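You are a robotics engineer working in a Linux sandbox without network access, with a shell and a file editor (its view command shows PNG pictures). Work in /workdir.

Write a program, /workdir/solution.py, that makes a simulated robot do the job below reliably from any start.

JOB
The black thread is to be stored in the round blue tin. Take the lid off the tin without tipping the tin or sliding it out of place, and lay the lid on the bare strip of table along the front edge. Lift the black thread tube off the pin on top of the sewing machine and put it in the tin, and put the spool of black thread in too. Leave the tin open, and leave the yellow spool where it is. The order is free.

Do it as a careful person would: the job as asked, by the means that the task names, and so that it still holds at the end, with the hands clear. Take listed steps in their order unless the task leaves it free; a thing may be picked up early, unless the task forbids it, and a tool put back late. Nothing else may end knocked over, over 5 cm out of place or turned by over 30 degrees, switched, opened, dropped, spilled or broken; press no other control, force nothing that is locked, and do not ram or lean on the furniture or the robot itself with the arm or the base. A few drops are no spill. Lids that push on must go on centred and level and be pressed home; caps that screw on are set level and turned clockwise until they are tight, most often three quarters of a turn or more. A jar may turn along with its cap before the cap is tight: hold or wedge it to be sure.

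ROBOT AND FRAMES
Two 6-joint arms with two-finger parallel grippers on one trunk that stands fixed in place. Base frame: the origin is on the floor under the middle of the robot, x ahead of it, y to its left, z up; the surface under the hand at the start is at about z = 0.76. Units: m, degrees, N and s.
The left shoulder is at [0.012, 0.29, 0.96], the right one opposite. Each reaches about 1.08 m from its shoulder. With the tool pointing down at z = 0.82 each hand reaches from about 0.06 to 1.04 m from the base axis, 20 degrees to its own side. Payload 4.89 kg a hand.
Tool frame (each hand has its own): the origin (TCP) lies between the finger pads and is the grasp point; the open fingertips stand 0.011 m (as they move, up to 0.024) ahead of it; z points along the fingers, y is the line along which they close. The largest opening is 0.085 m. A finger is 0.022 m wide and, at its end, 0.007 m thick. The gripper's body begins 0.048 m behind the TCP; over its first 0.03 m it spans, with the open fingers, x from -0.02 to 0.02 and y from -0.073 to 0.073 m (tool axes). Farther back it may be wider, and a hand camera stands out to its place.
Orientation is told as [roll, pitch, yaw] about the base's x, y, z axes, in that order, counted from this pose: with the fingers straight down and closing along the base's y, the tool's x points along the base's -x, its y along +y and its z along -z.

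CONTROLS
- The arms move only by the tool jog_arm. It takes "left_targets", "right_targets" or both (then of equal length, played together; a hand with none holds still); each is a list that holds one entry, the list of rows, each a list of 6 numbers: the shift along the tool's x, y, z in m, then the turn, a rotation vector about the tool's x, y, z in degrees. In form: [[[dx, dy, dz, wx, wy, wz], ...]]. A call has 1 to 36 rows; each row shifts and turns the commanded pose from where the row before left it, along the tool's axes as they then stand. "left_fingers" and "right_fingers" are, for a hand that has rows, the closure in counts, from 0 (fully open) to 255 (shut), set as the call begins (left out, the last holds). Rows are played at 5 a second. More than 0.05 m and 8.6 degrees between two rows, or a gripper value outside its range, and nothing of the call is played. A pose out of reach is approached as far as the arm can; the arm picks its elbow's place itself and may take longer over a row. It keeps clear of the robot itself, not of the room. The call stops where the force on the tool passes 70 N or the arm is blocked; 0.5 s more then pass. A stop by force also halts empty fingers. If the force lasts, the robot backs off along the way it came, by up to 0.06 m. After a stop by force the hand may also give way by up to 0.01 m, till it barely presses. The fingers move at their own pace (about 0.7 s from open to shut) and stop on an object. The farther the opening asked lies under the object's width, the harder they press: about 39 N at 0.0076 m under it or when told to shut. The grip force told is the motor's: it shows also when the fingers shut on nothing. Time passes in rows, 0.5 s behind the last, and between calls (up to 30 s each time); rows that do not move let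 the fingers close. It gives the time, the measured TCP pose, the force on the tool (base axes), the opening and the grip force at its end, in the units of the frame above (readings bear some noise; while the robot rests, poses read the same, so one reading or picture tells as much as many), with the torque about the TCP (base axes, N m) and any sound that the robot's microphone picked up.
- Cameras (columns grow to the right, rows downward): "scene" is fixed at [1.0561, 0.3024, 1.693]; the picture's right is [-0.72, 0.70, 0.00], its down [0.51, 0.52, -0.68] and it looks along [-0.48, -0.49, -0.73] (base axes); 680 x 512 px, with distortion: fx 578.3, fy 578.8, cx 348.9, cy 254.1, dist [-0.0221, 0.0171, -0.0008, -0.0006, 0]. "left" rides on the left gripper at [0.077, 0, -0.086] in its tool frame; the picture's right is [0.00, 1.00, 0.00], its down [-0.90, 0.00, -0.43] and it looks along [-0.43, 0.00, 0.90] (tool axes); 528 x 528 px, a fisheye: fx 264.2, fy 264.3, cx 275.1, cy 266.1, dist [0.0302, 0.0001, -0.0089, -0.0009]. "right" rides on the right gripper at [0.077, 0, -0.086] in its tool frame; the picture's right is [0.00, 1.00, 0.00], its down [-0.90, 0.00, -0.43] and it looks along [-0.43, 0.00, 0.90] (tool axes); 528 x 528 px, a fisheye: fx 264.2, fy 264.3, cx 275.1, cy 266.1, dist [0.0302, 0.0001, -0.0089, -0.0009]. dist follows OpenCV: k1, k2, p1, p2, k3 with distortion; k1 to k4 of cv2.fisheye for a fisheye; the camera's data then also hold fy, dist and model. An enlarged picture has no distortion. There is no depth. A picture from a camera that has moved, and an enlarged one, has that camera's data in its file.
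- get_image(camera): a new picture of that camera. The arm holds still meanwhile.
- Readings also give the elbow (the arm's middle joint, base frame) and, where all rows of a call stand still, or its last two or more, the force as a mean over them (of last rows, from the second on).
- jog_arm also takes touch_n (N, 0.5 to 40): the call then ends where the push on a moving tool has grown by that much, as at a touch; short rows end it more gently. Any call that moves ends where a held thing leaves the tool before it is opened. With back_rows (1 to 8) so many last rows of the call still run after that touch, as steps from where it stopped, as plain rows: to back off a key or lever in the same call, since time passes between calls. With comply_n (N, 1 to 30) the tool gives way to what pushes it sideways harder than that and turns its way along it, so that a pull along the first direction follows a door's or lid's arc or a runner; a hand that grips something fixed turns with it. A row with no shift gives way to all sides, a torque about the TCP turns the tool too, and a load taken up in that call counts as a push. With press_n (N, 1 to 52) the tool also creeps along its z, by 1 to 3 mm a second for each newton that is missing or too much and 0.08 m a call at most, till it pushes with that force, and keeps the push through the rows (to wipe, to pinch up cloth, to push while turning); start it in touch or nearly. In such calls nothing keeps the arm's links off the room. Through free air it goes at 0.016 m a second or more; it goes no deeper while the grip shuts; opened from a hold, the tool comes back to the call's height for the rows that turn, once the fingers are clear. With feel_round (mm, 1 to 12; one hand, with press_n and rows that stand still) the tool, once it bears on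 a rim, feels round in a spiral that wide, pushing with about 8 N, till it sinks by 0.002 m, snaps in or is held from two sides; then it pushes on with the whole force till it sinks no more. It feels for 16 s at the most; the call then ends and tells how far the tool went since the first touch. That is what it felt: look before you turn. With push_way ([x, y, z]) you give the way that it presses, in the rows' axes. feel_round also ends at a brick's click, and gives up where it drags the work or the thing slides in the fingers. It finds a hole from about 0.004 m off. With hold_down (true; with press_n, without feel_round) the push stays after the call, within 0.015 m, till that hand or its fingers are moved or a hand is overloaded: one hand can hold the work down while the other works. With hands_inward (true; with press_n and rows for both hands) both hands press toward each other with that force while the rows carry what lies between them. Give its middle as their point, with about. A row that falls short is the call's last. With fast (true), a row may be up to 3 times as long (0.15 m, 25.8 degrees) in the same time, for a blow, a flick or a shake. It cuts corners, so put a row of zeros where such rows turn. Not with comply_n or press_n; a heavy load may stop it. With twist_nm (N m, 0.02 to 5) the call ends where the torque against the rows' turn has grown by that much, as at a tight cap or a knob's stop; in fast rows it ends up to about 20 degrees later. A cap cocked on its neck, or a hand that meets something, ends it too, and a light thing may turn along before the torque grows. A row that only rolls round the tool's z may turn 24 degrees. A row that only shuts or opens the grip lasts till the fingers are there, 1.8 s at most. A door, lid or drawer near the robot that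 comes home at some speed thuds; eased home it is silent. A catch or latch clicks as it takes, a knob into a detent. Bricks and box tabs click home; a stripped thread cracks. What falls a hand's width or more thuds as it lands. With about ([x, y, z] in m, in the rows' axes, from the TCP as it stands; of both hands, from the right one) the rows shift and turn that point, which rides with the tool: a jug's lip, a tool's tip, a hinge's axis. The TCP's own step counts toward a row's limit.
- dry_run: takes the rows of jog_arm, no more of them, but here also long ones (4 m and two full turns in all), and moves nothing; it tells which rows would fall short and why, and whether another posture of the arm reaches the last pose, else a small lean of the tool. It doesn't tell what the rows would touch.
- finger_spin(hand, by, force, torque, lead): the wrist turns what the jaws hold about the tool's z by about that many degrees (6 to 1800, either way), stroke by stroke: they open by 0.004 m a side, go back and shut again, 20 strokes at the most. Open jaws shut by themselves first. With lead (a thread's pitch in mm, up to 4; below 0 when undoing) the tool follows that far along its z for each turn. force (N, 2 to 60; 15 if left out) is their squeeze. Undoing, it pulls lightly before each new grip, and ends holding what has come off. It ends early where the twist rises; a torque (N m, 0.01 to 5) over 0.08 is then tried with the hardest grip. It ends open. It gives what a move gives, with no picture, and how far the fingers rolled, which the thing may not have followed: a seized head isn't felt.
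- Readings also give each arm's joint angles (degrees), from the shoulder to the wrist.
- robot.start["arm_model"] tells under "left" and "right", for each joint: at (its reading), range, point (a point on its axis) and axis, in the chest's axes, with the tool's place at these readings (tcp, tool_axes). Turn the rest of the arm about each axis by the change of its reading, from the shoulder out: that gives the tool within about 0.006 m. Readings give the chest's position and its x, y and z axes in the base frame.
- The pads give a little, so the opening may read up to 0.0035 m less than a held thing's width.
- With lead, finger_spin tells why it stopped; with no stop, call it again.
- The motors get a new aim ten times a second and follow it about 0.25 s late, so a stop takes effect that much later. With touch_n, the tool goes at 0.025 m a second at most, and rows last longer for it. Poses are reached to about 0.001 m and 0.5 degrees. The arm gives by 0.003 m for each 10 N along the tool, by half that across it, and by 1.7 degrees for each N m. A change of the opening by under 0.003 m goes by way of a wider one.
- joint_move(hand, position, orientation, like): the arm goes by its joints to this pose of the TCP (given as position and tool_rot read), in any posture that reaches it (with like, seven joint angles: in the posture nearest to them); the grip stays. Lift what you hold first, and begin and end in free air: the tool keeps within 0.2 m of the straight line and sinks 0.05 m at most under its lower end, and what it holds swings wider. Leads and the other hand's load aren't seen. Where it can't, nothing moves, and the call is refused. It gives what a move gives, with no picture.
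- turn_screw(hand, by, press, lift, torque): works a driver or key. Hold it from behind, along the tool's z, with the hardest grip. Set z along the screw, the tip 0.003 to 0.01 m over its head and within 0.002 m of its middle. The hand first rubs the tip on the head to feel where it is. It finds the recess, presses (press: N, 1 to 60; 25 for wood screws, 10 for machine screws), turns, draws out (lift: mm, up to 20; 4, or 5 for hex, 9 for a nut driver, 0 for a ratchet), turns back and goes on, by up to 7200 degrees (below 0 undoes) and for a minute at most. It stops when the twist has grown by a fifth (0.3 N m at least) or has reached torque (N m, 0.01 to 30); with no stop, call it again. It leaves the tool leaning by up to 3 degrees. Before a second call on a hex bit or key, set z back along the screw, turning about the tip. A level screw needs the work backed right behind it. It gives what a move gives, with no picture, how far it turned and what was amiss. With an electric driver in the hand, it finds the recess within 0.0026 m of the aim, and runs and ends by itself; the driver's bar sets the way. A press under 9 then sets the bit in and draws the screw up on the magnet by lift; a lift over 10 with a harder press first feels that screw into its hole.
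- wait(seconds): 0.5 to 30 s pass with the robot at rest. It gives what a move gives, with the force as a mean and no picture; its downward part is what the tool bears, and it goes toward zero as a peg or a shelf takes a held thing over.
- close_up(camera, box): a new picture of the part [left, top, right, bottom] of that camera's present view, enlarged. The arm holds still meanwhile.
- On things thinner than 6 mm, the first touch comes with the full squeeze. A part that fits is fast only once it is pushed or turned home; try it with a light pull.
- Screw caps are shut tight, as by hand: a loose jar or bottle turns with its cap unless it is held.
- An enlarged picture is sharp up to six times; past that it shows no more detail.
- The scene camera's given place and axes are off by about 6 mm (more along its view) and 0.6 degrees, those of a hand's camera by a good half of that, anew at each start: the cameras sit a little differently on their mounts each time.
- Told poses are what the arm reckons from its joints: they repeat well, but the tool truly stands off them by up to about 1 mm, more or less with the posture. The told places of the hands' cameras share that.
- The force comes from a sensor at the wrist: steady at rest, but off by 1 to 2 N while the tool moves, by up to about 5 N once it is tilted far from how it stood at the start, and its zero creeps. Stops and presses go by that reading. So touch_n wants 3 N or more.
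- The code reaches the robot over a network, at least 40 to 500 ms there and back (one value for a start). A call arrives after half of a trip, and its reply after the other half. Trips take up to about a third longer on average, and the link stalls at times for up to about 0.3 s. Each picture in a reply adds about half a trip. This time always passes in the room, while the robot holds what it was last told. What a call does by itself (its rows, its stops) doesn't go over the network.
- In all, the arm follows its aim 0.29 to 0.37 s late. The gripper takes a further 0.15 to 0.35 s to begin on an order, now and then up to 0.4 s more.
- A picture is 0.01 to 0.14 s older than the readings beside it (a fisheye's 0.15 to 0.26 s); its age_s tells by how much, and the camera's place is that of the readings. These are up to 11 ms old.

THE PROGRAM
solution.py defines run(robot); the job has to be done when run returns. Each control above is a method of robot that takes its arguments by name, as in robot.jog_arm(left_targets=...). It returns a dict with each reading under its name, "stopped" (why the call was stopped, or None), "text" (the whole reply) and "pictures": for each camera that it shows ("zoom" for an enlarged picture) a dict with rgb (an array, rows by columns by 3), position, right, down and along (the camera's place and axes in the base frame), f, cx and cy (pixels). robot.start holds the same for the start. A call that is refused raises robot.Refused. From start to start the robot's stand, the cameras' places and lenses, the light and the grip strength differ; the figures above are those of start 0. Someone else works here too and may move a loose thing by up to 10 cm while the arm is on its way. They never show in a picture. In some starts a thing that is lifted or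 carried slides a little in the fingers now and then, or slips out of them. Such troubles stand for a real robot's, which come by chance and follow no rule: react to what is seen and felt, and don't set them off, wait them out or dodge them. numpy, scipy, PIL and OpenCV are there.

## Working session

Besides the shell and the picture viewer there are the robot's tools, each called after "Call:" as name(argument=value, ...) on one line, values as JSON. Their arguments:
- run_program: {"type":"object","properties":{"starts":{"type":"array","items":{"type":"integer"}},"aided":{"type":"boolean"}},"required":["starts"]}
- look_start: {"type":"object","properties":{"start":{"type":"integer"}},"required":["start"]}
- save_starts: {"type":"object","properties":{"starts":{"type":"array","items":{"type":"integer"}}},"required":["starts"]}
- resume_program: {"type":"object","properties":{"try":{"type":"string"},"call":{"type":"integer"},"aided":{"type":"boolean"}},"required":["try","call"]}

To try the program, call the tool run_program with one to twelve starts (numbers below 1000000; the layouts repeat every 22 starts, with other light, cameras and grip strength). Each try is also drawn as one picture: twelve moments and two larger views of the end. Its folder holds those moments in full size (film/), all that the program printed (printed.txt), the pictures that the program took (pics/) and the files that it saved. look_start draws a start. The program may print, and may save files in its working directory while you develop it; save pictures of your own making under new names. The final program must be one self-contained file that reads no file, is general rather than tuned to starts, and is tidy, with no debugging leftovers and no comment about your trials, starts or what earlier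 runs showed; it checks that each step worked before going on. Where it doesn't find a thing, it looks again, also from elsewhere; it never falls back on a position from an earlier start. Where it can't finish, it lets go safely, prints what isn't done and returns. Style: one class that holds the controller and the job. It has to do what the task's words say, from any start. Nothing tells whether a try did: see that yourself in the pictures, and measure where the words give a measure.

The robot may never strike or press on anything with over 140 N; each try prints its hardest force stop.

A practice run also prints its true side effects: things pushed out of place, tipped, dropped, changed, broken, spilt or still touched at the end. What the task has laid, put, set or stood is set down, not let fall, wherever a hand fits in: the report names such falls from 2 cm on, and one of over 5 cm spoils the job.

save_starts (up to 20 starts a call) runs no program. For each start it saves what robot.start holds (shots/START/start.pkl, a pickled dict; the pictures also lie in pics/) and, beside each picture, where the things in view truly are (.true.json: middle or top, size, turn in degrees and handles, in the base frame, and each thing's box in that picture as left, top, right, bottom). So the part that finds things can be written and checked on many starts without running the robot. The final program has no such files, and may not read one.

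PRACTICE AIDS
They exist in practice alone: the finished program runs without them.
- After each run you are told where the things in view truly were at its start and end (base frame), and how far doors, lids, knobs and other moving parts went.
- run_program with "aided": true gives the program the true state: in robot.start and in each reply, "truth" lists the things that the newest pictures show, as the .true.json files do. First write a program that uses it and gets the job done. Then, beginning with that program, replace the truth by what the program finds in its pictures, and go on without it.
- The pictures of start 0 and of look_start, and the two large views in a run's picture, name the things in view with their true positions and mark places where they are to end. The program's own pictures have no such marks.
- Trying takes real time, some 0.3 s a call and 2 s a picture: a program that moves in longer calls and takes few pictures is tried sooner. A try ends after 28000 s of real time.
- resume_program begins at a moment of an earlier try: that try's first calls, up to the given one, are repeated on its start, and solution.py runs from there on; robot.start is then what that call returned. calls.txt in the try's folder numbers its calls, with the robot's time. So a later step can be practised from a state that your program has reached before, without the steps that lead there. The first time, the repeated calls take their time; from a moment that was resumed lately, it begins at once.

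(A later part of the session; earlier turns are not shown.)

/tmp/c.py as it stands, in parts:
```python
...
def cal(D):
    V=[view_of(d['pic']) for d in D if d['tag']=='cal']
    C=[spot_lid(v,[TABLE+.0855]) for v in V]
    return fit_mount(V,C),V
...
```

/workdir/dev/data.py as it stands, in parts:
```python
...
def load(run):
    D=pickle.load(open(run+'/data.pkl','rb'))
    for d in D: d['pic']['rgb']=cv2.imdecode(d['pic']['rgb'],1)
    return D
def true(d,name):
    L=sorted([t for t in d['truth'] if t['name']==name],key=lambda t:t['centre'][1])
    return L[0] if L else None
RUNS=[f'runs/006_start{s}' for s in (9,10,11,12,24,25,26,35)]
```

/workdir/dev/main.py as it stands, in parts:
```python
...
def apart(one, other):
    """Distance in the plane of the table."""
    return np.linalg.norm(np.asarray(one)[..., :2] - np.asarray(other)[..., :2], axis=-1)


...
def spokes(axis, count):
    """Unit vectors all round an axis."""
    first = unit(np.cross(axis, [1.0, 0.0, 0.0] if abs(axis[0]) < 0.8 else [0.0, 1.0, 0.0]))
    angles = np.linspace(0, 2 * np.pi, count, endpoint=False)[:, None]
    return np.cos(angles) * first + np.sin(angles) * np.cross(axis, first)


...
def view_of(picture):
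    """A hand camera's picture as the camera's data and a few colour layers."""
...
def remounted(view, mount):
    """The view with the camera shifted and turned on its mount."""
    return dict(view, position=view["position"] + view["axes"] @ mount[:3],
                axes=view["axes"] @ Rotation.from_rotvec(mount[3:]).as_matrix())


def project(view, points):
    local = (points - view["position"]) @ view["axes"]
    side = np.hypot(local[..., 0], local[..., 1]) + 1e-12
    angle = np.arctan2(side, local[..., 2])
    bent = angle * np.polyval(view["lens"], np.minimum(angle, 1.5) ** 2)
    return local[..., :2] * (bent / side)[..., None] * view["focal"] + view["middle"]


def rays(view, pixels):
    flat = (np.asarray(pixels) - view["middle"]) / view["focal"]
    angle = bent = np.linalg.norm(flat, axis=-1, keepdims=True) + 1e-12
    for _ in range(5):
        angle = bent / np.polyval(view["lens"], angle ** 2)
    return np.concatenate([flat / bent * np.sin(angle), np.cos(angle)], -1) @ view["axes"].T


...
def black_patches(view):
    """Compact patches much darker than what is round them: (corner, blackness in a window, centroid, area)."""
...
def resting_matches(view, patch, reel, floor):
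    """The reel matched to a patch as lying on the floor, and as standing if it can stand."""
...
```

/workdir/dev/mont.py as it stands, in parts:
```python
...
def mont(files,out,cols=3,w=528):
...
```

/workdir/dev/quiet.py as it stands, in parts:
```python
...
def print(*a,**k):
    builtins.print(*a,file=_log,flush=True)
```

```bash
cd /workdir && cat dev/base.py dev/e2.py dev/data.py dev/quiet.py dev/mont.py /tmp/c.py
```

```text
import numpy as np, cv2, pickle
from scipy.spatial.transform import Rotation as Rot
DOWN=np.diag([-1.,1.,-1.])
def ori(roll=0,pitch=0,yaw=0):
    return Rot.from_euler('xyz',[roll,pitch,yaw],degrees=True).as_matrix()@DOWN
class B:
    def __init__(s,robot):
        s.r=robot; s.st=dict(robot.start); s.n=0
    def upd(s,rep):
        s.st.update({k:v for k,v in rep.items() if k!='pictures'}); return rep
    def pose(s,h):
        return np.array(s.st[h+'_position']), ori(*s.st[h+'_tool_rot'])
    def rows(s,h,p,R=None,step=0.04,turn=8.0):
        p0,R0=s.pose(h)
        if R is None: R=R0
        p=np.array(p,float)
        rv=Rot.from_matrix(R0.T@R).as_rotvec()
        n=max(1,int(np.ceil(np.linalg.norm(p-p0)/step)),int(np.ceil(np.degrees(np.linalg.norm(rv))/turn)))
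        out=[]
        for i in range(n):
            Ri=R0@Rot.from_rotvec(rv*i/n).as_matrix()
            out.append([float(v) for v in np.r_[Ri.T@(p-p0)/n,np.degrees(rv)/n]])
        return out
    def go(s,h,p,R=None,step=0.04,f=None,**kw):
        rows=s.rows(h,p,R,step)
        for i in range(0,len(rows),36):
            a={h+'_targets':[rows[i:i+36]]}
            if f is not None: a[h+'_fingers']=f
            rep=s.upd(s.r.jog_arm(**a,**kw))
            s.show(h,rep)
            if rep['stopped']: break
        return rep
    def show(s,h,rep):
        if "heard" in rep["text"]: print("   HEARD",rep["text"].split("heard")[1][:80])
        print(f"t={rep.get('t')} {h} p={rep[h+'_position']} rot={rep[h+'_tool_rot']} F={rep[h+'_contact_force']} T={rep[h+'_wrist_torque']} open={rep[h+'_opening']} gf={rep[h+'_gripper_force']} stop={rep['stopped']} pics={list(rep.get('pictures',{}))}")
    def grip(s,h,f,n=1):
        rep=s.upd(s.r.jog_arm(**{h+'_targets':[[[0]*6]*n],h+'_fingers':f})); s.show(h,rep); return rep
    def pic(s,c):
        rep=s.upd(s.r.get_image(camera=c)); return rep['pictures'][c]
    def zoom(s,c,box):
        rep=s.upd(s.r.close_up(camera=c,box=[int(b) for b in box])); return rep['pictures']['zoom']
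def project(pic,P):
    P=np.atleast_2d(P)-pic['position']
    c=np.stack([P@pic['right'],P@pic['down'],P@pic['along']],-1)
    m=pic.get('model'); f=pic['f']; fy=pic.get('fy',f)
    if m=='fisheye':
        r=np.hypot(c[...,0],c[...,1])+1e-12; th=np.arctan2(r,c[...,2]); k=pic['dist']
        td=th*(1+k[0]*th**2+k[1]*th**4+k[2]*th**6+k[3]*th**8)
        x,y=c[...,0]/r*td,c[...,1]/r*td
    else:
        x,y=c[...,0]/c[...,2],c[...,1]/c[...,2]
        if m=='radial':
            k1,k2,p1,p2,k3=pic['dist']; r2=x*x+y*y; g=1+k1*r2+k2*r2**2+k3*r2**3
            x,y=x*g+2*p1*x*y+p2*(r2+2*x*x),y*g+p1*(r2+2*y*y)+2*p2*x*y
    return np.stack([x*f+pic['cx'],y*fy+pic['cy']],-1)
def run(robot):
    b=B(robot)
    def truth(rep=None):
        tr=b.st['truth']
        print('   TRUTH',[(t['name'],t['centre'],t.get('tilt')) for t in tr if t['name'] in('lid','trimmings tin','thread tube','thread spool')])
        return tr
    def get(name):
        return np.array(sorted([t['centre'] for t in b.st['truth'] if t['name']==name],key=lambda c:c[1])[0])
    truth()
    tin=get('trimmings tin'); tube=get('thread tube'); spool=get('thread spool')
    def zoomat(c,P,half):
        p=b.pic(c); u=project(p,P)[0]
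        z=b.zoom(c,[u[0]-half,u[1]-half,u[0]+half,u[1]+half])
    H='right'
    b.go('left',[0.45,0.3,1.1],ori())
    b.go(H,[tin[0]+0.03,tin[1],1.0],ori()); b.pic(H); truth(); tin=get('trimmings tin')
    b.go(H,[tin[0],tin[1],0.92],ori(),f=110); b.pic(H); truth(); tin=get('trimmings tin')
    b.go(H,[tin[0],tin[1],0.8755],ori(),step=0.02)
    b.grip(H,255)
    rep=b.go(H,[tin[0],tin[1],0.905],ori(),step=0.003); print(rep['text'][-60:])
    b.pic(H); truth()
    b.go(H,[tin[0],tin[1]-0.26,0.905],ori(),step=0.03); b.pic(H); truth()
    b.go(H,[tin[0],tin[1]-0.26,0.815],ori(),step=0.03)
    b.go(H,[tin[0],tin[1]-0.26,0.795],ori(),step=0.003,touch_n=4); truth()
    b.grip(H,110); truth()
    b.go(H,[tin[0],tin[1]-0.26,0.95],ori()); b.pic(H); truth()
    b.go(H,[tin[0]+0.05,tin[1],1.0],ori(),f=0); zoomat(H,tin,130); truth(); tin=get('trimmings tin')
    # tube
    R=ori(0,-75,0); z=R[:,2]
    b.go(H,tube+[-0.2,0,0.08],R); zoomat(H,tube,50); truth()
    g=tube+[0,0,0.008]-z*0.006
    b.go(H,g-z*0.07,R,f=120); zoomat(H,tube,70); truth()
    b.go(H,g,R,step=0.02); b.pic(H); b.pic('scene')
    b.grip(H,255); b.pic(H)
    b.go(H,g+[0,0,0.03],R,step=0.01); b.pic(H); truth()
    b.go(H,g+[0,0,0.07],R,step=0.01); zoomat(H,tube,90); truth()
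    b.go(H,g+[-0.15,0,0.07],R); b.pic(H); truth()
    b.go(H,[tin[0]+0.03,tin[1]-0.02,0.92],ori()); b.pic(H); truth(); tin=get('trimmings tin')
    b.go(H,[tin[0]+0.03,tin[1]-0.02,0.82],ori(),step=0.03); b.pic(H)
    b.go(H,[tin[0]+0.03,tin[1]-0.02,0.77],ori(),step=0.004,touch_n=4); b.pic(H); truth()
    b.grip(H,150); b.pic(H); truth()
    b.go(H,[tin[0]+0.03,tin[1]-0.02,0.95],ori()); b.pic(H); truth()
    # spool
    b.go(H,[spool[0]+0.0,spool[1],0.93],ori(),f=0); zoomat(H,spool,50); truth(); spool=get('thread spool')
    b.go(H,[spool[0]+0.0,spool[1],0.85],ori(),f=60); zoomat(H,spool,60); truth(); spool=get('thread spool')
    b.go(H,[spool[0],spool[1],0.792],ori(),step=0.02); b.pic(H)
    b.grip(H,255); b.pic(H)
    b.go(H,[spool[0],spool[1],0.90],ori(),step=0.02); b.pic(H); truth()
    b.go(H,[tin[0]+0.0,tin[1]+0.03,0.90],ori(),step=0.03); b.pic(H); truth()
    b.go(H,[tin[0]+0.0,tin[1]+0.03,0.82],ori(),step=0.03)
    b.go(H,[tin[0]+0.0,tin[1]+0.03,0.78],ori(),step=0.004,touch_n=4); b.pic(H); truth()
    b.grip(H,130); b.pic(H); truth()
    b.go(H,[tin[0]+0.0,tin[1]+0.03,0.95],ori())
    b.go(H,[tin[0]+0.06,tin[1],1.0],ori(),f=0); zoomat(H,tin,130); truth()
import pickle,cv2,glob,numpy as np
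def load(run):
    D=pickle.load(open(run+'/data.pkl','rb'))
    for d in D: d['pic']['rgb']=cv2.imdecode(d['pic']['rgb'],1)
    return D
def true(d,name):
    L=sorted([t for t in d['truth'] if t['name']==name],key=lambda t:t['centre'][1])
    return L[0] if L else None
RUNS=[f'runs/006_start{s}' for s in (9,10,11,12,24,25,26,35)]
import builtins
_log=open('log.txt','w')
def print(*a,**k):
    builtins.print(*a,file=_log,flush=True)
import sys,cv2,numpy as np,os,glob
def mont(files,out,cols=3,w=528):
    ims=[]
    for f in files:
        im=cv2.imread(f) if isinstance(f,str) else f
        s=w/max(im.shape[:2]); im=cv2.resize(im,None,fx=s,fy=s,interpolation=cv2.INTER_AREA if s<1 else cv2.INTER_CUBIC)
        c=np.zeros((w,w,3),np.uint8); c[:im.shape[0],:im.shape[1]]=im[:w,:w]
        if isinstance(f,str): cv2.putText(c,f.split('/')[-3][-10:]+' '+os.path.basename(f)[:-4] if f.count('/')>=2 else f,(3,16),0,.5,(0,255,255),1)
        ims.append(c)
    while len(ims)%cols: ims.append(np.zeros_like(ims[0]))
    cv2.imwrite(out,np.vstack([np.hstack(ims[i:i+cols]) for i in range(0,len(ims),cols)]))
if __name__=='__main__':
    mont(sys.argv[4:],sys.argv[1],int(sys.argv[2]),int(sys.argv[3]))
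import sys,time; sys.path.insert(0,'dev')
from data import *; import main; from main import *
np.set_printoptions(precision=1,suppress=True,linewidth=170)
def cal(D):
    V=[view_of(d['pic']) for d in D if d['tag']=='cal']
    C=[spot_lid(v,[TABLE+.0855]) for v in V]
    return fit_mount(V,C),V
if __name__=='__main__':
  for run in RUNS:
    D=load(run); (m,c),V=cal(D)
    tin=np.array(true(D[0],'trimmings tin')['centre'])
    print(run,'lid',(c-tin)[:2]*1e3,rim_shows([remounted(v,m) for v in V],LID,c,UP))
    W=lambda tag:[(remounted(view_of(d['pic']),m),d) for d in D if d['tag']==tag]
    s=''
    for tag in('hover','knob'):
        v,d=W(tag)[0]; r=fit_rim([v],LID,c,UP,3); s+=f' {tag} {(r[0]-at(tin,.8455))*1e3}'
    for tag in('tin','tin2','spoolheld','spoollost','spoolfar'):
        v,d=W(tag)[0]; g=spot_tin(v); r=None if g is None else fit_rim([v],TIN,g); s+=f' {tag} {None if g is None else (g-tin)[:2]*1e3} {r and (r[0]-tin)[:2]*1e3}'
    print('  ',s)
    L=W('lidlost'); t=true(L[0][1],'lid'); g=spot_lid(L[0][0],TABLE+np.array([.015,.05,.09])); r=fit_rim([v for v,_ in L[1:]],LID,g,UP,5)
    print('   lidlost',t['centre'],t['tilt'],g*1e3,r and (r[0]*1e3,round(np.degrees(np.arccos(r[1][2])),1)))
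    s=''
    for tag in('tubefar','tubenear'):
        v,d=W(tag)[0]; t=np.array(true(d,'thread tube')['centre']); r=spot_on_pin(v,t,.25); s+=f' {tag} {None if r is None else (r-t)*1e3}'
    print('  ',s)
```

```bash
cd /workdir && cat dev/e3.py; ls runs/006_start9 runs/006_start9/pics | head -60; cat shots/0/pics/*right*.true.json 2>/dev/null | head -c 3000; ls shots/0 shots/0/pics
```

```text
def run(robot):
    b=B(robot); D=[]; H='right'
    rng=np.random.default_rng(int(abs(robot.start['right_position'][0])*1e4))
    def get(name):
        return np.array(sorted([t['centre'] for t in b.st['truth'] if t['name']==name],key=lambda c:c[1])[0])
    def snap(tag):
        b.upd(robot.jog_arm(right_targets=[[[0]*6]]))
        p=dict(b.pic(H)); p['rgb']=cv2.imencode('.png',p['rgb'])[1]
        D.append(dict(tag=tag,pic=p,pose=b.pose(H),opening=b.st['right_opening'],truth=b.st['truth']))
    CAM=np.array([.077,0,-.086])
    def cam(P,R,**k): b.go(H,np.array(P)-R@CAM,R,**k)
    tin=get('trimmings tin'); tube=get('thread tube'); spool=get('thread spool'); x,y=tin[:2]
    b.go('left',[0.40,0.45,1.15],ori())
    cam([x,y-.15,1.2],ori()); snap('survey')
    cam([x,y,1.12],ori(0,0,70)); snap('cal')
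    cam([x,y,1.06],ori(0,0,-70)); snap('cal')
    cam([x,y,1.08],ori()); snap('cal')
    b.go(H,[x,y,0.93],ori(),f=110); snap('hover')
    b.go(H,[x,y,0.88],ori(),step=0.02); snap('knob')
    b.go(H,[x,y,0.86],ori(),step=0.003,touch_n=3)
    p,_=b.pose(H); b.go(H,p+[0,0,.002],ori())
    b.grip(H,255,4); print(b.st['right_mean force'])
    for i in range(8):
        p,_=b.pose(H); b.upd(robot.jog_arm(right_targets=[[[0,0,-.001,0,0,0],[0]*6,[0]*6,[0]*6]])); print(b.st['right_position'],b.st['right_mean force'],'pop' in b.st['text'])
    b.go(H,[x,y,0.905],ori(),step=0.005); snap('lidheld')
    b.upd(robot.wait(seconds=1)); print('lid load',b.st['right_mean force'])
    b.go(H,[x,y-0.26,0.905],ori(),step=0.03)
    b.go(H,[x,y-0.26,0.82],ori(),step=0.03)
    b.go(H,[x,y-0.26,0.795],ori(),step=0.003,touch_n=3)
    b.grip(H,110)
    b.go(H,[x,y-0.26,0.95],ori())
    cam([x,y-.26,1.06],ori(),f=0); snap('liddown')
    cam([x,y,1.08],ori()); snap('tin')
    R=ori(0,-65,0)
    cam(tube+[-.32,rng.uniform(-.08,.08),.08],R); snap('tubefar')
    R=ori(0,-75,0); z=R[:,2]
    b.go(H,tube+[-.075,0,.04],R,f=100); snap('tubenear')
    g=tube+[0,0,0.006]-z*0.004
    b.go(H,g,R,step=0.02); snap('tubegrip')
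    b.grip(H,255)
    b.go(H,g+[0,0,0.06],R,step=0.01); snap('tubeheld')
    b.go(H,g+[-0.1,0,0.06],R)
    b.go(H,[x+rng.uniform(.14,.26),y+rng.uniform(-.05,.05),rng.uniform(.85,.98)],ori(0,rng.uniform(-40,0),0)); b.grip(H,0)
    p,_=b.pose(H); b.go(H,p+[-.03,0,.08],ori())
    cam([x+.1,y,1.15],ori(0,-10,0)); snap('tubelost')
    try:
        t=get('thread tube'); print('tube',t)
        if t[2]>.7 and t[0]<.86:
            cam([t[0]-.05,t[1],1.0],ori()); snap('tubelying')
    except Exception as e: print(e)
    cam([spool[0]-.1,spool[1]-.05,1.08],ori()); snap('spoolfar')
    b.go(H,[spool[0],spool[1],0.86],ori(),f=60); snap('spoolnear')
    b.go(H,[spool[0],spool[1],0.79],ori(),step=0.02); snap('spoolgrip')
    b.grip(H,255)
    b.go(H,[spool[0],spool[1],0.90],ori(),step=0.02)
    d=[x+rng.uniform(-.03,.05),rng.choice([y+.02,y+.17]),0.90]
    b.go(H,d,ori(rng.uniform(-25,25),rng.uniform(-25,25),0)); snap('spoolheld'); b.grip(H,0)
    cam([x-.03,d[1],1.1],ori()); snap('spoollost')
    cam([x,y,1.06],ori()); snap('tin2')
    # lid drop
    b.go(H,[x,y-.26,.93],ori(),f=110); b.go(H,[x,y-.26,.804],ori(),step=.02); b.grip(H,255)
    b.go(H,[x,y-.26,.905],ori(),step=.02)
    off=[.03,.08,.12,.16,.19][rng.integers(5)]; print('off',off)
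    b.go(H,[x,y-off,.905],ori(),step=.02); b.grip(H,0)
    b.go(H,[x,y-off,1.0],ori())
    cam([x,y-off,1.15],ori()); snap('lidlost')
    cam([x+.03,y-off-.13,1.12],ori()); snap('lidlost')
    cam([x-.03,y-off+.08,1.12],ori()); snap('lidlost')
    pickle.dump(D,open('data.pkl','wb'))
runs/006_start9:
calls.txt
data.pkl
film
film.png
log.txt
pics
printed.txt
solution.py

runs/006_start9/pics:
000_left.json
000_left.png
000_right.json
000_right.png
000_scene.json
000_scene.png
005_right.json
005_right.png
009_right.json
009_right.png
013_right.json
013_right.png
017_right.json
017_right.png
020_right.json
020_right.png
024_right.json
024_right.png
042_right.json
042_right.png
053_right.json
053_right.png
057_right.json
057_right.png
061_right.json
061_right.png
064_right.json
064_right.png
068_right.json
068_right.png
073_right.json
073_right.png
082_right.json
082_right.png
085_right.json
085_right.png
089_right.json
089_right.png
093_right.json
093_right.png
096_right.json
096_right.png
102_right.json
102_right.png
107_right.json
107_right.png
111_right.json
111_right.png
123_right.json
{"time_s": 0.0, "things": [{"name": "trimmings tin", "centre": [0.555, -0.14, 0.802], "size": [0.196, 0.196, 0.085], "yaw": -90.0, "tilt": 0, "foot_top_z": [0.76, 0.845], "box": [300, 174, 366, 234]}, {"name": "thread tube", "centre": [0.989, -0.118, 0.965], "size": [0.014, 0.014, 0.056], "yaw": -90.0, "tilt": 0, "foot_top_z": [0.937, 0.993], "box": [340, 415, 353, 437]}, {"name": "thread spool", "centre": [0.575, 0.11, 0.781], "size": [0.028, 0.028, 0.043], "yaw": -90.0, "tilt": 0, "foot_top_z": [0.76, 0.803], "box": [437, 228, 457, 247]}, {"name": "lid", "centre": [0.555, -0.14, 0.848], "size": [0.202, 0.202, 0.034], "yaw": -90.0, "tilt": 0, "foot_top_z": [0.831, 0.865], "handles": [[0.555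, -0.14, 0.86]], "box": [302, 176, 407, 283]}, {"name": "thread spool", "centre": [0.535, 0.23, 0.781], "size": [0.028, 0.028, 0.043], "yaw": -90.0, "tilt": 0, "foot_top_z": [0.76, 0.803], "box": [476, 216, 495, 233]}]}shots/0:
pics
start.pkl

shots/0/pics:
000_left.json
000_left.png
000_left.true.json
000_right.json
000_right.png
000_right.true.json
000_scene.json
000_scene.png
000_scene.true.json
```

View /workdir/start0/pics/000_scene.png

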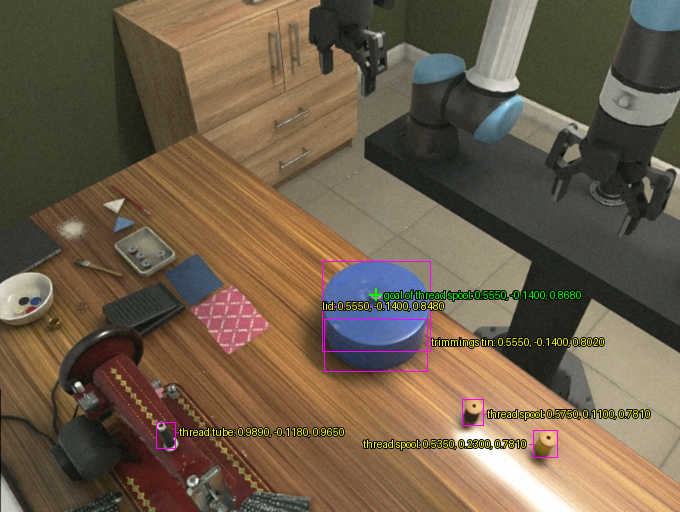

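```bash
cd /workdir && cat > /tmp/d.py <<'EOF'
import sys; sys.path.insert(0,'dev'); sys.path.insert(0,'/tmp')
from c import *
from mont import mont
ims=[]
for run in RUNS[:4]:
    D=load(run); (m,c),V=cal(D)
    for tag in ('tubefar','tubenear','tubegrip'):
        d=[d for d in D if d['tag']==tag][0]
        v=remounted(view_of(d['pic']),m); t=np.array(true(d,'thread tube')['centre'])
        u=project(v,t); h={'tubefar':35,'tubenear':70,'tubegrip':130}[tag]
        im=cv2.getRectSubPix(np.ascontiguousarray(d['pic']['rgb'][...,::-1]),(2*h+1,2*h+1),tuple(map(float,u)))
        s=400/(2*h+1); im=cv2.resize(im,(400,400),interpolation=cv2.INTER_CUBIC)
        for lo,hi,r,b in TUBE['parts']:
            ring=spokes(UP,24)
            px=project(v,t+np.vstack([UP*lo+ring*r,UP*hi+ring*r]))
            hull=cv2.convexHull(np.int32(((px-u+h+.5)*s-.5)*16))
            cv2.polylines(im,[hull],True,(0,255,0),1,cv2.LINE_AA,4)
        ims.append(im)
mont(ims,'v/a.png',3,400)
EOF
python /tmp/d.py
```

```text
(no output)
```

View /workdir/v/a.png

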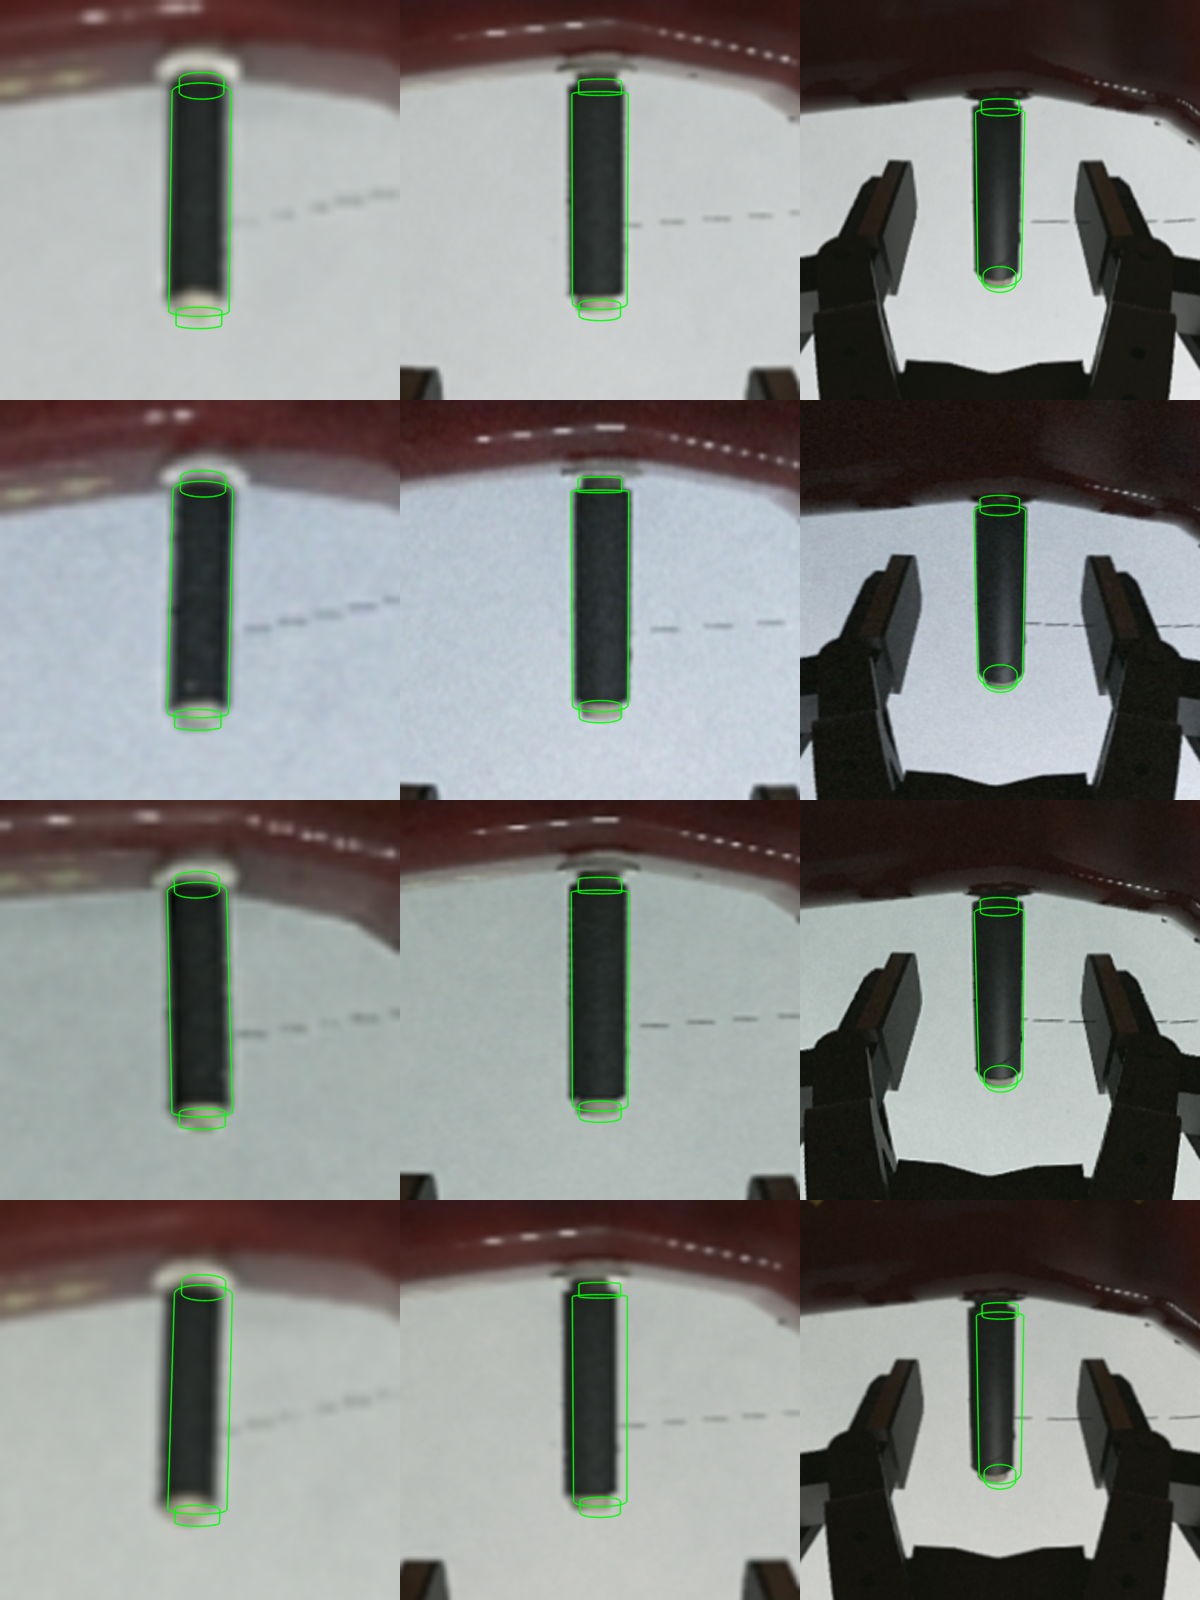

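```bash
cd /workdir && cat > /tmp/e.py <<'EOF'
import sys; sys.path.insert(0,'dev'); sys.path.insert(0,'/tmp')
from c import *
from mont import mont
for run in RUNS:
    D=load(run); (m,c),V=cal(D)
    print(run)
    for d in D:
        tag=d['tag']
        for reel,name,tags in ((TUBE,'thread tube',('tubelost','tubelying','spoolfar','tin2')),(SPOOL,'thread spool',('survey','tin','spoolfar','spoolnear','spoolgrip','spoollost','tin2'))):
            if tag not in tags: continue
            v=remounted(view_of(d['pic']),m); t=true(d,name)
            t0=time.time()
            ms=[]
            for patch in black_patches(v):
                if rays(v, patch[2])[2] < -0.4:
                    ms+=resting_matches(v,patch,reel,TABLE)
            ms.sort(key=lambda a:-a[0])
            dt=time.time()-t0
            if t is None: 
                print(f'  {tag:10s}{name[7:]:6s} not in truth', [(round(a[0],2),np.round(a[1],2).tolist()) for a in ms[:1]]); continue
            tc=np.array(t['centre'])
            good=[a for a in ms if apart(a[1],tc)<.025]; bad=[a for a in ms if apart(a[1],tc)>=.025]
            print(f'  {tag:10s}{name[7:]:6s}',t['centre'],t['tilt'],'|',[(round(a[0],2),np.round((a[1]-tc)*1e3).tolist(),int(a[2][2])) for a in good[:1]],[round(a[0],2) for a in good if a[2][2]!=good[0][2][2]][:1],'| bad',[(round(a[0],2),np.round(a[1][:2],2).tolist()) for a in bad[:1]],round(dt,1))
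EOF
python /tmp/e.py | sed 's/np.float64//g'
```

```text
runs/006_start9
  survey    spool  [0.575, 0.11, 0.781] 0 | [((0.82), [-0.0, -1.0, 0.0], 1)] [(0.73)] | bad [] 0.1
  tin       spool  [0.575, 0.11, 0.781] 0 | [((0.82), [-0.0, -1.0, 0.0], 1)] [(0.64)] | bad [] 0.1
  tubelost  tube   [0.806, -0.102, 0.766] 90 | [((0.88), [-1.0, -1.0, 0.0], 0)] [] | bad [((0.59), [1.29, -0.08])] 0.1
  tubelying tube   [0.806, -0.102, 0.766] 90 | [((0.9), [-1.0, -1.0, 0.0], 0)] [] | bad [((0.41), [0.92, 0.03])] 0.1
  spoolfar  tube   [0.806, -0.102, 0.766] 90 | [] [] | bad [] 0.0
  spoolfar  spool  [0.575, 0.11, 0.781] 0 | [] [] | bad [] 0.0
  spoolnear spool  [0.575, 0.11, 0.781] 0 | [((0.8), [-1.0, -1.0, 0.0], 1)] [(0.38)] | bad [] 0.1
  spoolgrip spool  [0.575, 0.11, 0.781] 0 | [((0.84), [-2.0, -1.0, 0.0], 1)] [(0.56)] | bad [] 0.1
  spoollost spool  [0.578, 0.034, 0.781] 0 | [] [] | bad [((0.79), [1.15, 0.37])] 0.2
  tin2      tube   [0.806, -0.102, 0.766] 90 | [((0.87), [-2.0, -2.0, 0.0], 0)] [] | bad [((0.44), [0.58, 0.03])] 0.1
  tin2      spool  [0.578, 0.034, 0.781] 0 | [((0.84), [0.0, -1.0, 0.0], 1)] [(0.48)] | bad [((0.57), [0.79, -0.1])] 0.2
runs/006_start10
  survey    spool  [0.475, 0.11, 0.781] 0 | [((0.83), [3.0, -1.0, 0.0], 1)] [(0.74)] | bad [((0.6), [0.83, -0.01])] 0.2
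  tin       spool  [0.475, 0.11, 0.781] 0 | [((0.85), [2.0, -1.0, 0.0], 1)] [(0.7)] | bad [((0.79), [1.06, -0.25])] 0.3
  tubelost  tube   [0.682, -0.088, 0.766] 90 | [((0.85), [2.0, -0.0, 0.0], 0)] [] | bad [((0.49), [0.94, -0.35])] 0.1
  tubelying tube   [0.682, -0.088, 0.766] 90 | [((0.87), [1.0, 0.0, 0.0], 0)] [] | bad [((0.59), [0.84, -0.49])] 0.1
  spoolfar  tube   [0.682, -0.088, 0.766] 90 | [] [] | bad [] 0.0
  spoolfar  spool  [0.475, 0.11, 0.781] 0 | [] [] | bad [] 0.0
  spoolnear spool  [0.475, 0.11, 0.781] 0 | [((0.82), [-0.0, 0.0, 0.0], 1)] [(0.41)] | bad [] 0.1
  spoolgrip spool  [0.475, 0.11, 0.781] 0 | [((0.84), [-1.0, 0.0, 0.0], 1)] [(0.59)] | bad [] 0.2
  spoollost spool  [0.487, -0.121, 0.778] 90 | [((0.76), [1.0, 3.0, -4.0], 0)] [(0.19)] | bad [((0.68), [0.97, -0.36])] 0.4
  tin2      tube   [0.682, -0.088, 0.766] 90 | [((0.84), [1.0, -0.0, 0.0], 0)] [] | bad [((0.69), [0.72, 0.06])] 0.1
  tin2      spool  [0.487, -0.121, 0.778] 90 | [((0.83), [2.0, 2.0, -4.0], 0)] [(0.1)] | bad [((0.58), [0.67, -0.09])] 0.3
runs/006_start11
  survey    spool  [0.525, 0.11, 0.781] 0 | [((0.83), [3.0, -0.0, 0.0], 1)] [(0.76)] | bad [((0.62), [0.86, -0.03])] 0.1
  tin       spool  [0.525, 0.11, 0.781] 0 | [((0.87), [1.0, -1.0, 0.0], 1)] [(0.68)] | bad [((0.46), [0.76, 0.05])] 0.2
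  tubelost  tube   [0.727, -0.173, 0.766] 90 | [((0.88), [0.0, -0.0, 0.0], 0)] [] | bad [((0.67), [1.25, -0.08])] 0.1
  tubelying tube   [0.727, -0.173, 0.766] 90 | [((0.92), [-2.0, -1.0, 0.0], 0)] [] | bad [((0.58), [1.1, -0.25])] 0.1
  spoolfar  tube   [0.727, -0.173, 0.766] 90 | [] [] | bad [((0.36), [0.68, 0.4])] 0.0
  spoolfar  spool  [0.525, 0.11, 0.781] 0 | [] [] | bad [((0.23), [0.67, 0.38])] 0.1
  spoolnear spool  [0.525, 0.11, 0.781] 0 | [((0.8), [-2.0, -0.0, 0.0], 1)] [(0.39)] | bad [((0.21), [0.66, 0.38])] 0.1
  spoolgrip spool  [0.525, 0.11, 0.781] 0 | [((0.84), [-3.0, -0.0, 0.0], 1)] [(0.56)] | bad [] 0.1
  spoollost spool  [0.62, 0.146, 0.781] 180 | [((0.77), [2.0, -1.0, 0.0], 1)] [(0.39)] | bad [((0.33), [0.57, -0.33])] 0.2
  tin2      tube   [0.727, -0.173, 0.766] 90 | [((0.89), [1.0, -2.0, 0.0], 0)] [] | bad [((0.68), [0.75, 0.05])] 0.1
  tin2      spool  [0.62, 0.146, 0.781] 180 | [((0.86), [2.0, 1.0, 0.0], 1)] [(0.79)] | bad [((0.58), [0.72, -0.18])] 0.3
runs/006_start12
  survey    spool  [0.575, 0.11, 0.781] 0 | [((0.79), [2.0, -1.0, 0.0], 1)] [(0.7)] | bad [] 0.1
  tin       spool  [0.575, 0.11, 0.781] 0 | [((0.82), [1.0, -1.0, 0.0], 1)] [(0.62)] | bad [] 0.1
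  tubelost  tube   [0.766, -0.123, 0.766] 90 | [((0.9), [1.0, -2.0, 0.0], 0)] [] | bad [((0.66), [1.09, 0.14])] 0.1
  tubelying tube   [0.766, -0.123, 0.766] 90 | [((0.94), [0.0, -1.0, 0.0], 0)] [] | bad [((0.25), [0.75, -0.43])] 0.1
  spoolfar  tube   [0.766, -0.123, 0.766] 90 | [] [] | bad [((0.52), [0.73, 0.26])] 0.0
  spoolfar  spool  [0.575, 0.11, 0.781] 0 | [] [] | bad [((0.38), [0.72, 0.25])] 0.1
  spoolnear spool  [0.575, 0.11, 0.781] 0 | [((0.77), [-1.0, -1.0, 0.0], 1)] [(0.38)] | bad [] 0.1
  spoolgrip spool  [0.575, 0.11, 0.781] 0 | [((0.82), [-2.0, -2.0, 0.0], 1)] [(0.55)] | bad [] 0.1
  spoollost spool  [0.656, -0.039, 0.774] 90 | [((0.81), [0.0, -1.0, 0.0], 0)] [(0.47)] | bad [] 0.1
  tin2      tube   [0.766, -0.123, 0.766] 90 | [((0.91), [0.0, -2.0, 0.0], 0)] [] | bad [((0.53), [0.65, -0.04])] 0.1
  tin2      spool  [0.656, -0.039, 0.774] 90 | [((0.61), [-2.0, 2.0, 7.0], 1)] [(0.38)] | bad [((0.55), [0.76, -0.12])] 0.2
runs/006_start24
  survey    spool  [0.525, 0.11, 0.781] 0 | [((0.76), [2.0, 0.0, 0.0], 1)] [(0.7)] | bad [((0.51), [0.85, -0.0])] 0.1
  tin       spool  [0.525, 0.11, 0.781] 0 | [((0.82), [1.0, 0.0, 0.0], 1)] [(0.66)] | bad [] 0.1
  tubelost  tube   [0.7, -0.134, 0.766] 90 | [((0.89), [-1.0, 0.0, 0.0], 0)] [] | bad [((0.59), [1.23, -0.08])] 0.1
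  tubelying tube   [0.7, -0.134, 0.766] 90 | [((0.92), [-0.0, -0.0, 0.0], 0)] [] | bad [] 0.0
  spoolfar  tube   [0.7, -0.134, 0.766] 90 | [] [] | bad [] 0.0
  spoolfar  spool  [0.525, 0.11, 0.781] 0 | [] [] | bad [] 0.0
  spoolnear spool  [0.525, 0.11, 0.781] 0 | [] [] | bad [] 0.0
  spoolgrip spool  [0.525, 0.11, 0.781] 0 | [((0.83), [-1.0, -0.0, 0.0], 1)] [(0.55)] | bad [] 0.1
  spoollost spool  [0.501, -0.074, 0.778] 90 | [] [] | bad [((0.53), [0.69, -0.13])] 0.1
  tin2      tube   [0.7, -0.134, 0.766] 90 | [((0.88), [-1.0, -0.0, 0.0], 0)] [] | bad [] 0.0
  tin2      spool  [0.501, -0.074, 0.778] 90 | [] [] | bad [((0.54), [0.69, -0.14])] 0.1
runs/006_start25
  survey    spool  [0.575, 0.11, 0.781] 0 | [((0.8), [3.0, 1.0, 0.0], 1)] [(0.72)] | bad [((0.74), [1.31, 0.09])] 0.2
  tin       spool  [0.575, 0.11, 0.781] 0 | [((0.84), [1.0, -0.0, 0.0], 1)] [(0.64)] | bad [((0.57), [1.09, 0.13])] 0.1
  tubelost  tube   [0.744, -0.126, 0.766] 90 | [((0.92), [1.0, -0.0, 0.0], 0)] [] | bad [((0.62), [1.3, -0.08])] 0.1
  tubelying tube   [0.744, -0.126, 0.766] 90 | [((0.93), [-0.0, -0.0, 0.0], 0)] [] | bad [((0.52), [1.12, 0.08])] 0.1
  spoolfar  tube   [0.744, -0.126, 0.766] 90 | [] [] | bad [] 0.0
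  spoolfar  spool  [0.575, 0.11, 0.781] 0 | [] [] | bad [] 0.0
  spoolnear spool  [0.575, 0.11, 0.781] 0 | [((0.77), [-1.0, -1.0, 0.0], 1)] [(0.38)] | bad [((0.21), [0.71, 0.39])] 0.1
  spoolgrip spool  [0.575, 0.11, 0.781] 0 | [((0.83), [-3.0, -1.0, 0.0], 1)] [(0.55)] | bad [] 0.1
  spoollost spool  [0.584, -0.11, 0.778] 90 | [((0.79), [2.0, 2.0, -4.0], 0)] [(0.35)] | bad [((0.55), [1.11, 0.16])] 0.2
  tin2      tube   [0.744, -0.126, 0.766] 90 | [((0.92), [1.0, -0.0, 0.0], 0)] [] | bad [((0.63), [0.59, -0.11])] 0.1
  tin2      spool  [0.584, -0.11, 0.778] 90 | [((0.83), [2.0, 1.0, -4.0], 0)] [(0.21)] | bad [((0.63), [1.05, 0.11])] 0.2
runs/006_start26
  survey    spool  [0.475, 0.11, 0.781] 0 | [((0.84), [2.0, 4.0, 0.0], 1)] [(0.76)] | bad [] 0.1
  tin       spool  [0.475, 0.11, 0.781] 0 | [((0.83), [1.0, 1.0, 0.0], 1)] [(0.67)] | bad [] 0.1
  tubelost  tube   [0.67, -0.185, 0.766] 90 | [((0.91), [1.0, 1.0, 0.0], 0)] [] | bad [((0.59), [1.19, -0.07])] 0.1
  tubelying tube   [0.67, -0.185, 0.766] 90 | [((0.87), [1.0, -1.0, 0.0], 0)] [] | bad [((0.57), [0.98, -0.29])] 0.1
  spoolfar  tube   [0.67, -0.185, 0.766] 90 | [] [] | bad [] 0.0
  spoolfar  spool  [0.475, 0.11, 0.781] 0 | [] [] | bad [((0.37), [0.64, 0.4])] 0.1
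  spoolnear spool  [0.475, 0.11, 0.781] 0 | [((0.78), [-1.0, -1.0, 0.0], 1)] [(0.37)] | bad [((0.56), [0.65, -0.17])] 0.1
  spoolgrip spool  [0.475, 0.11, 0.781] 0 | [((0.83), [-2.0, -2.0, 0.0], 1)] [(0.54)] | bad [] 0.2
  spoollost spool  [0.44, 0.072, 0.774] 90 | [((0.58), [9.0, -3.0, 0.0], 0)] [(0.18)] | bad [((0.31), [0.52, -0.31])] 0.2
  tin2      tube   [0.67, -0.185, 0.766] 90 | [((0.88), [1.0, 0.0, 0.0], 0)] [] | bad [((0.63), [0.45, 0.08])] 0.1
  tin2      spool  [0.44, 0.072, 0.774] 90 | [((0.74), [9.0, 3.0, 0.0], 0)] [(0.59)] | bad [((0.58), [0.66, -0.19])] 0.2
runs/006_start35
  survey    spool  [0.475, 0.11, 0.781] 0 | [((0.75), [4.0, 0.0, 0.0], 1)] [(0.68)] | bad [((0.39), [1.26, 0.02])] 0.2
  tin       spool  [0.475, 0.11, 0.781] 0 | [((0.78), [1.0, -1.0, 0.0], 1)] [(0.6)] | bad [((0.74), [0.95, -0.35])] 0.2
  tubelost  tube   [0.719, -0.146, 0.766] 90 | [((0.87), [2.0, -1.0, 0.0], 0)] [] | bad [((0.6), [1.21, -0.08])] 0.1
  tubelying tube   [0.719, -0.146, 0.766] 90 | [((0.92), [-1.0, -0.0, 0.0], 0)] [] | bad [((0.68), [1.04, -0.26])] 0.1
  spoolfar  tube   [0.719, -0.146, 0.766] 90 | [] [] | bad [] 0.0
  spoolfar  spool  [0.475, 0.11, 0.781] 0 | [] [] | bad [] 0.0
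  spoolnear spool  [0.475, 0.11, 0.781] 0 | [((0.74), [-2.0, -1.0, 0.0], 1)] [(0.38)] | bad [] 0.1
  spoolgrip spool  [0.475, 0.11, 0.781] 0 | [((0.81), [-4.0, -1.0, 0.0], 1)] [(0.57)] | bad [] 0.1
  spoollost spool  [0.483, 0.153, 0.774] 90 | [((0.49), [14.0, 9.0, 7.0], 1)] [(0.39)] | bad [] 0.1
  tin2      tube   [0.719, -0.146, 0.766] 90 | [((0.88), [2.0, -2.0, 0.0], 0)] [] | bad [((0.66), [0.99, -0.36])] 0.1
  tin2      spool  [0.483, 0.153, 0.774] 90 | [] [] | bad [((0.7), [0.96, -0.36])] 0.2
```

```bash
cd /workdir && cat > /tmp/f.py <<'EOF'
import sys; sys.path.insert(0,'dev'); sys.path.insert(0,'/tmp')
from c import *
from mont import mont
ims=[]
for run in [RUNS[i] for i in (0,3,4,6,7)]:
    D=load(run); (m,c),V=cal(D)
    for tag in ('tin','spoolfar','spoolnear','spoollost','tin2'):
        d=[d for d in D if d['tag']==tag][0]
        v=remounted(view_of(d['pic']),m); T=true(d,'thread spool'); t=np.array(T['centre'])
        u=project(v,t); h=int(.05/np.linalg.norm(t-v['position'])*264)
        im=cv2.getRectSubPix(np.ascontiguousarray(d['pic']['rgb'][...,::-1]),(2*h+1,2*h+1),tuple(map(float,u)))
        s=280/(2*h+1); im=cv2.resize(im,(280,280),interpolation=cv2.INTER_CUBIC)
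        if T['tilt']==0:
          for lo,hi,r,b in SPOOL['parts']:
            ring=spokes(UP,24)
            px=project(v,t+np.vstack([UP*lo+ring*r,UP*hi+ring*r]))
            hull=cv2.convexHull(np.int32(((px-u+h+.5)*s-.5)*16))
            cv2.polylines(im,[hull],True,(0,255,0),1,cv2.LINE_AA,4)
        ims.append(im)
mont(ims,'v/a.png',5,280)
EOF
python /tmp/f.py
```

```text
(no output)
```

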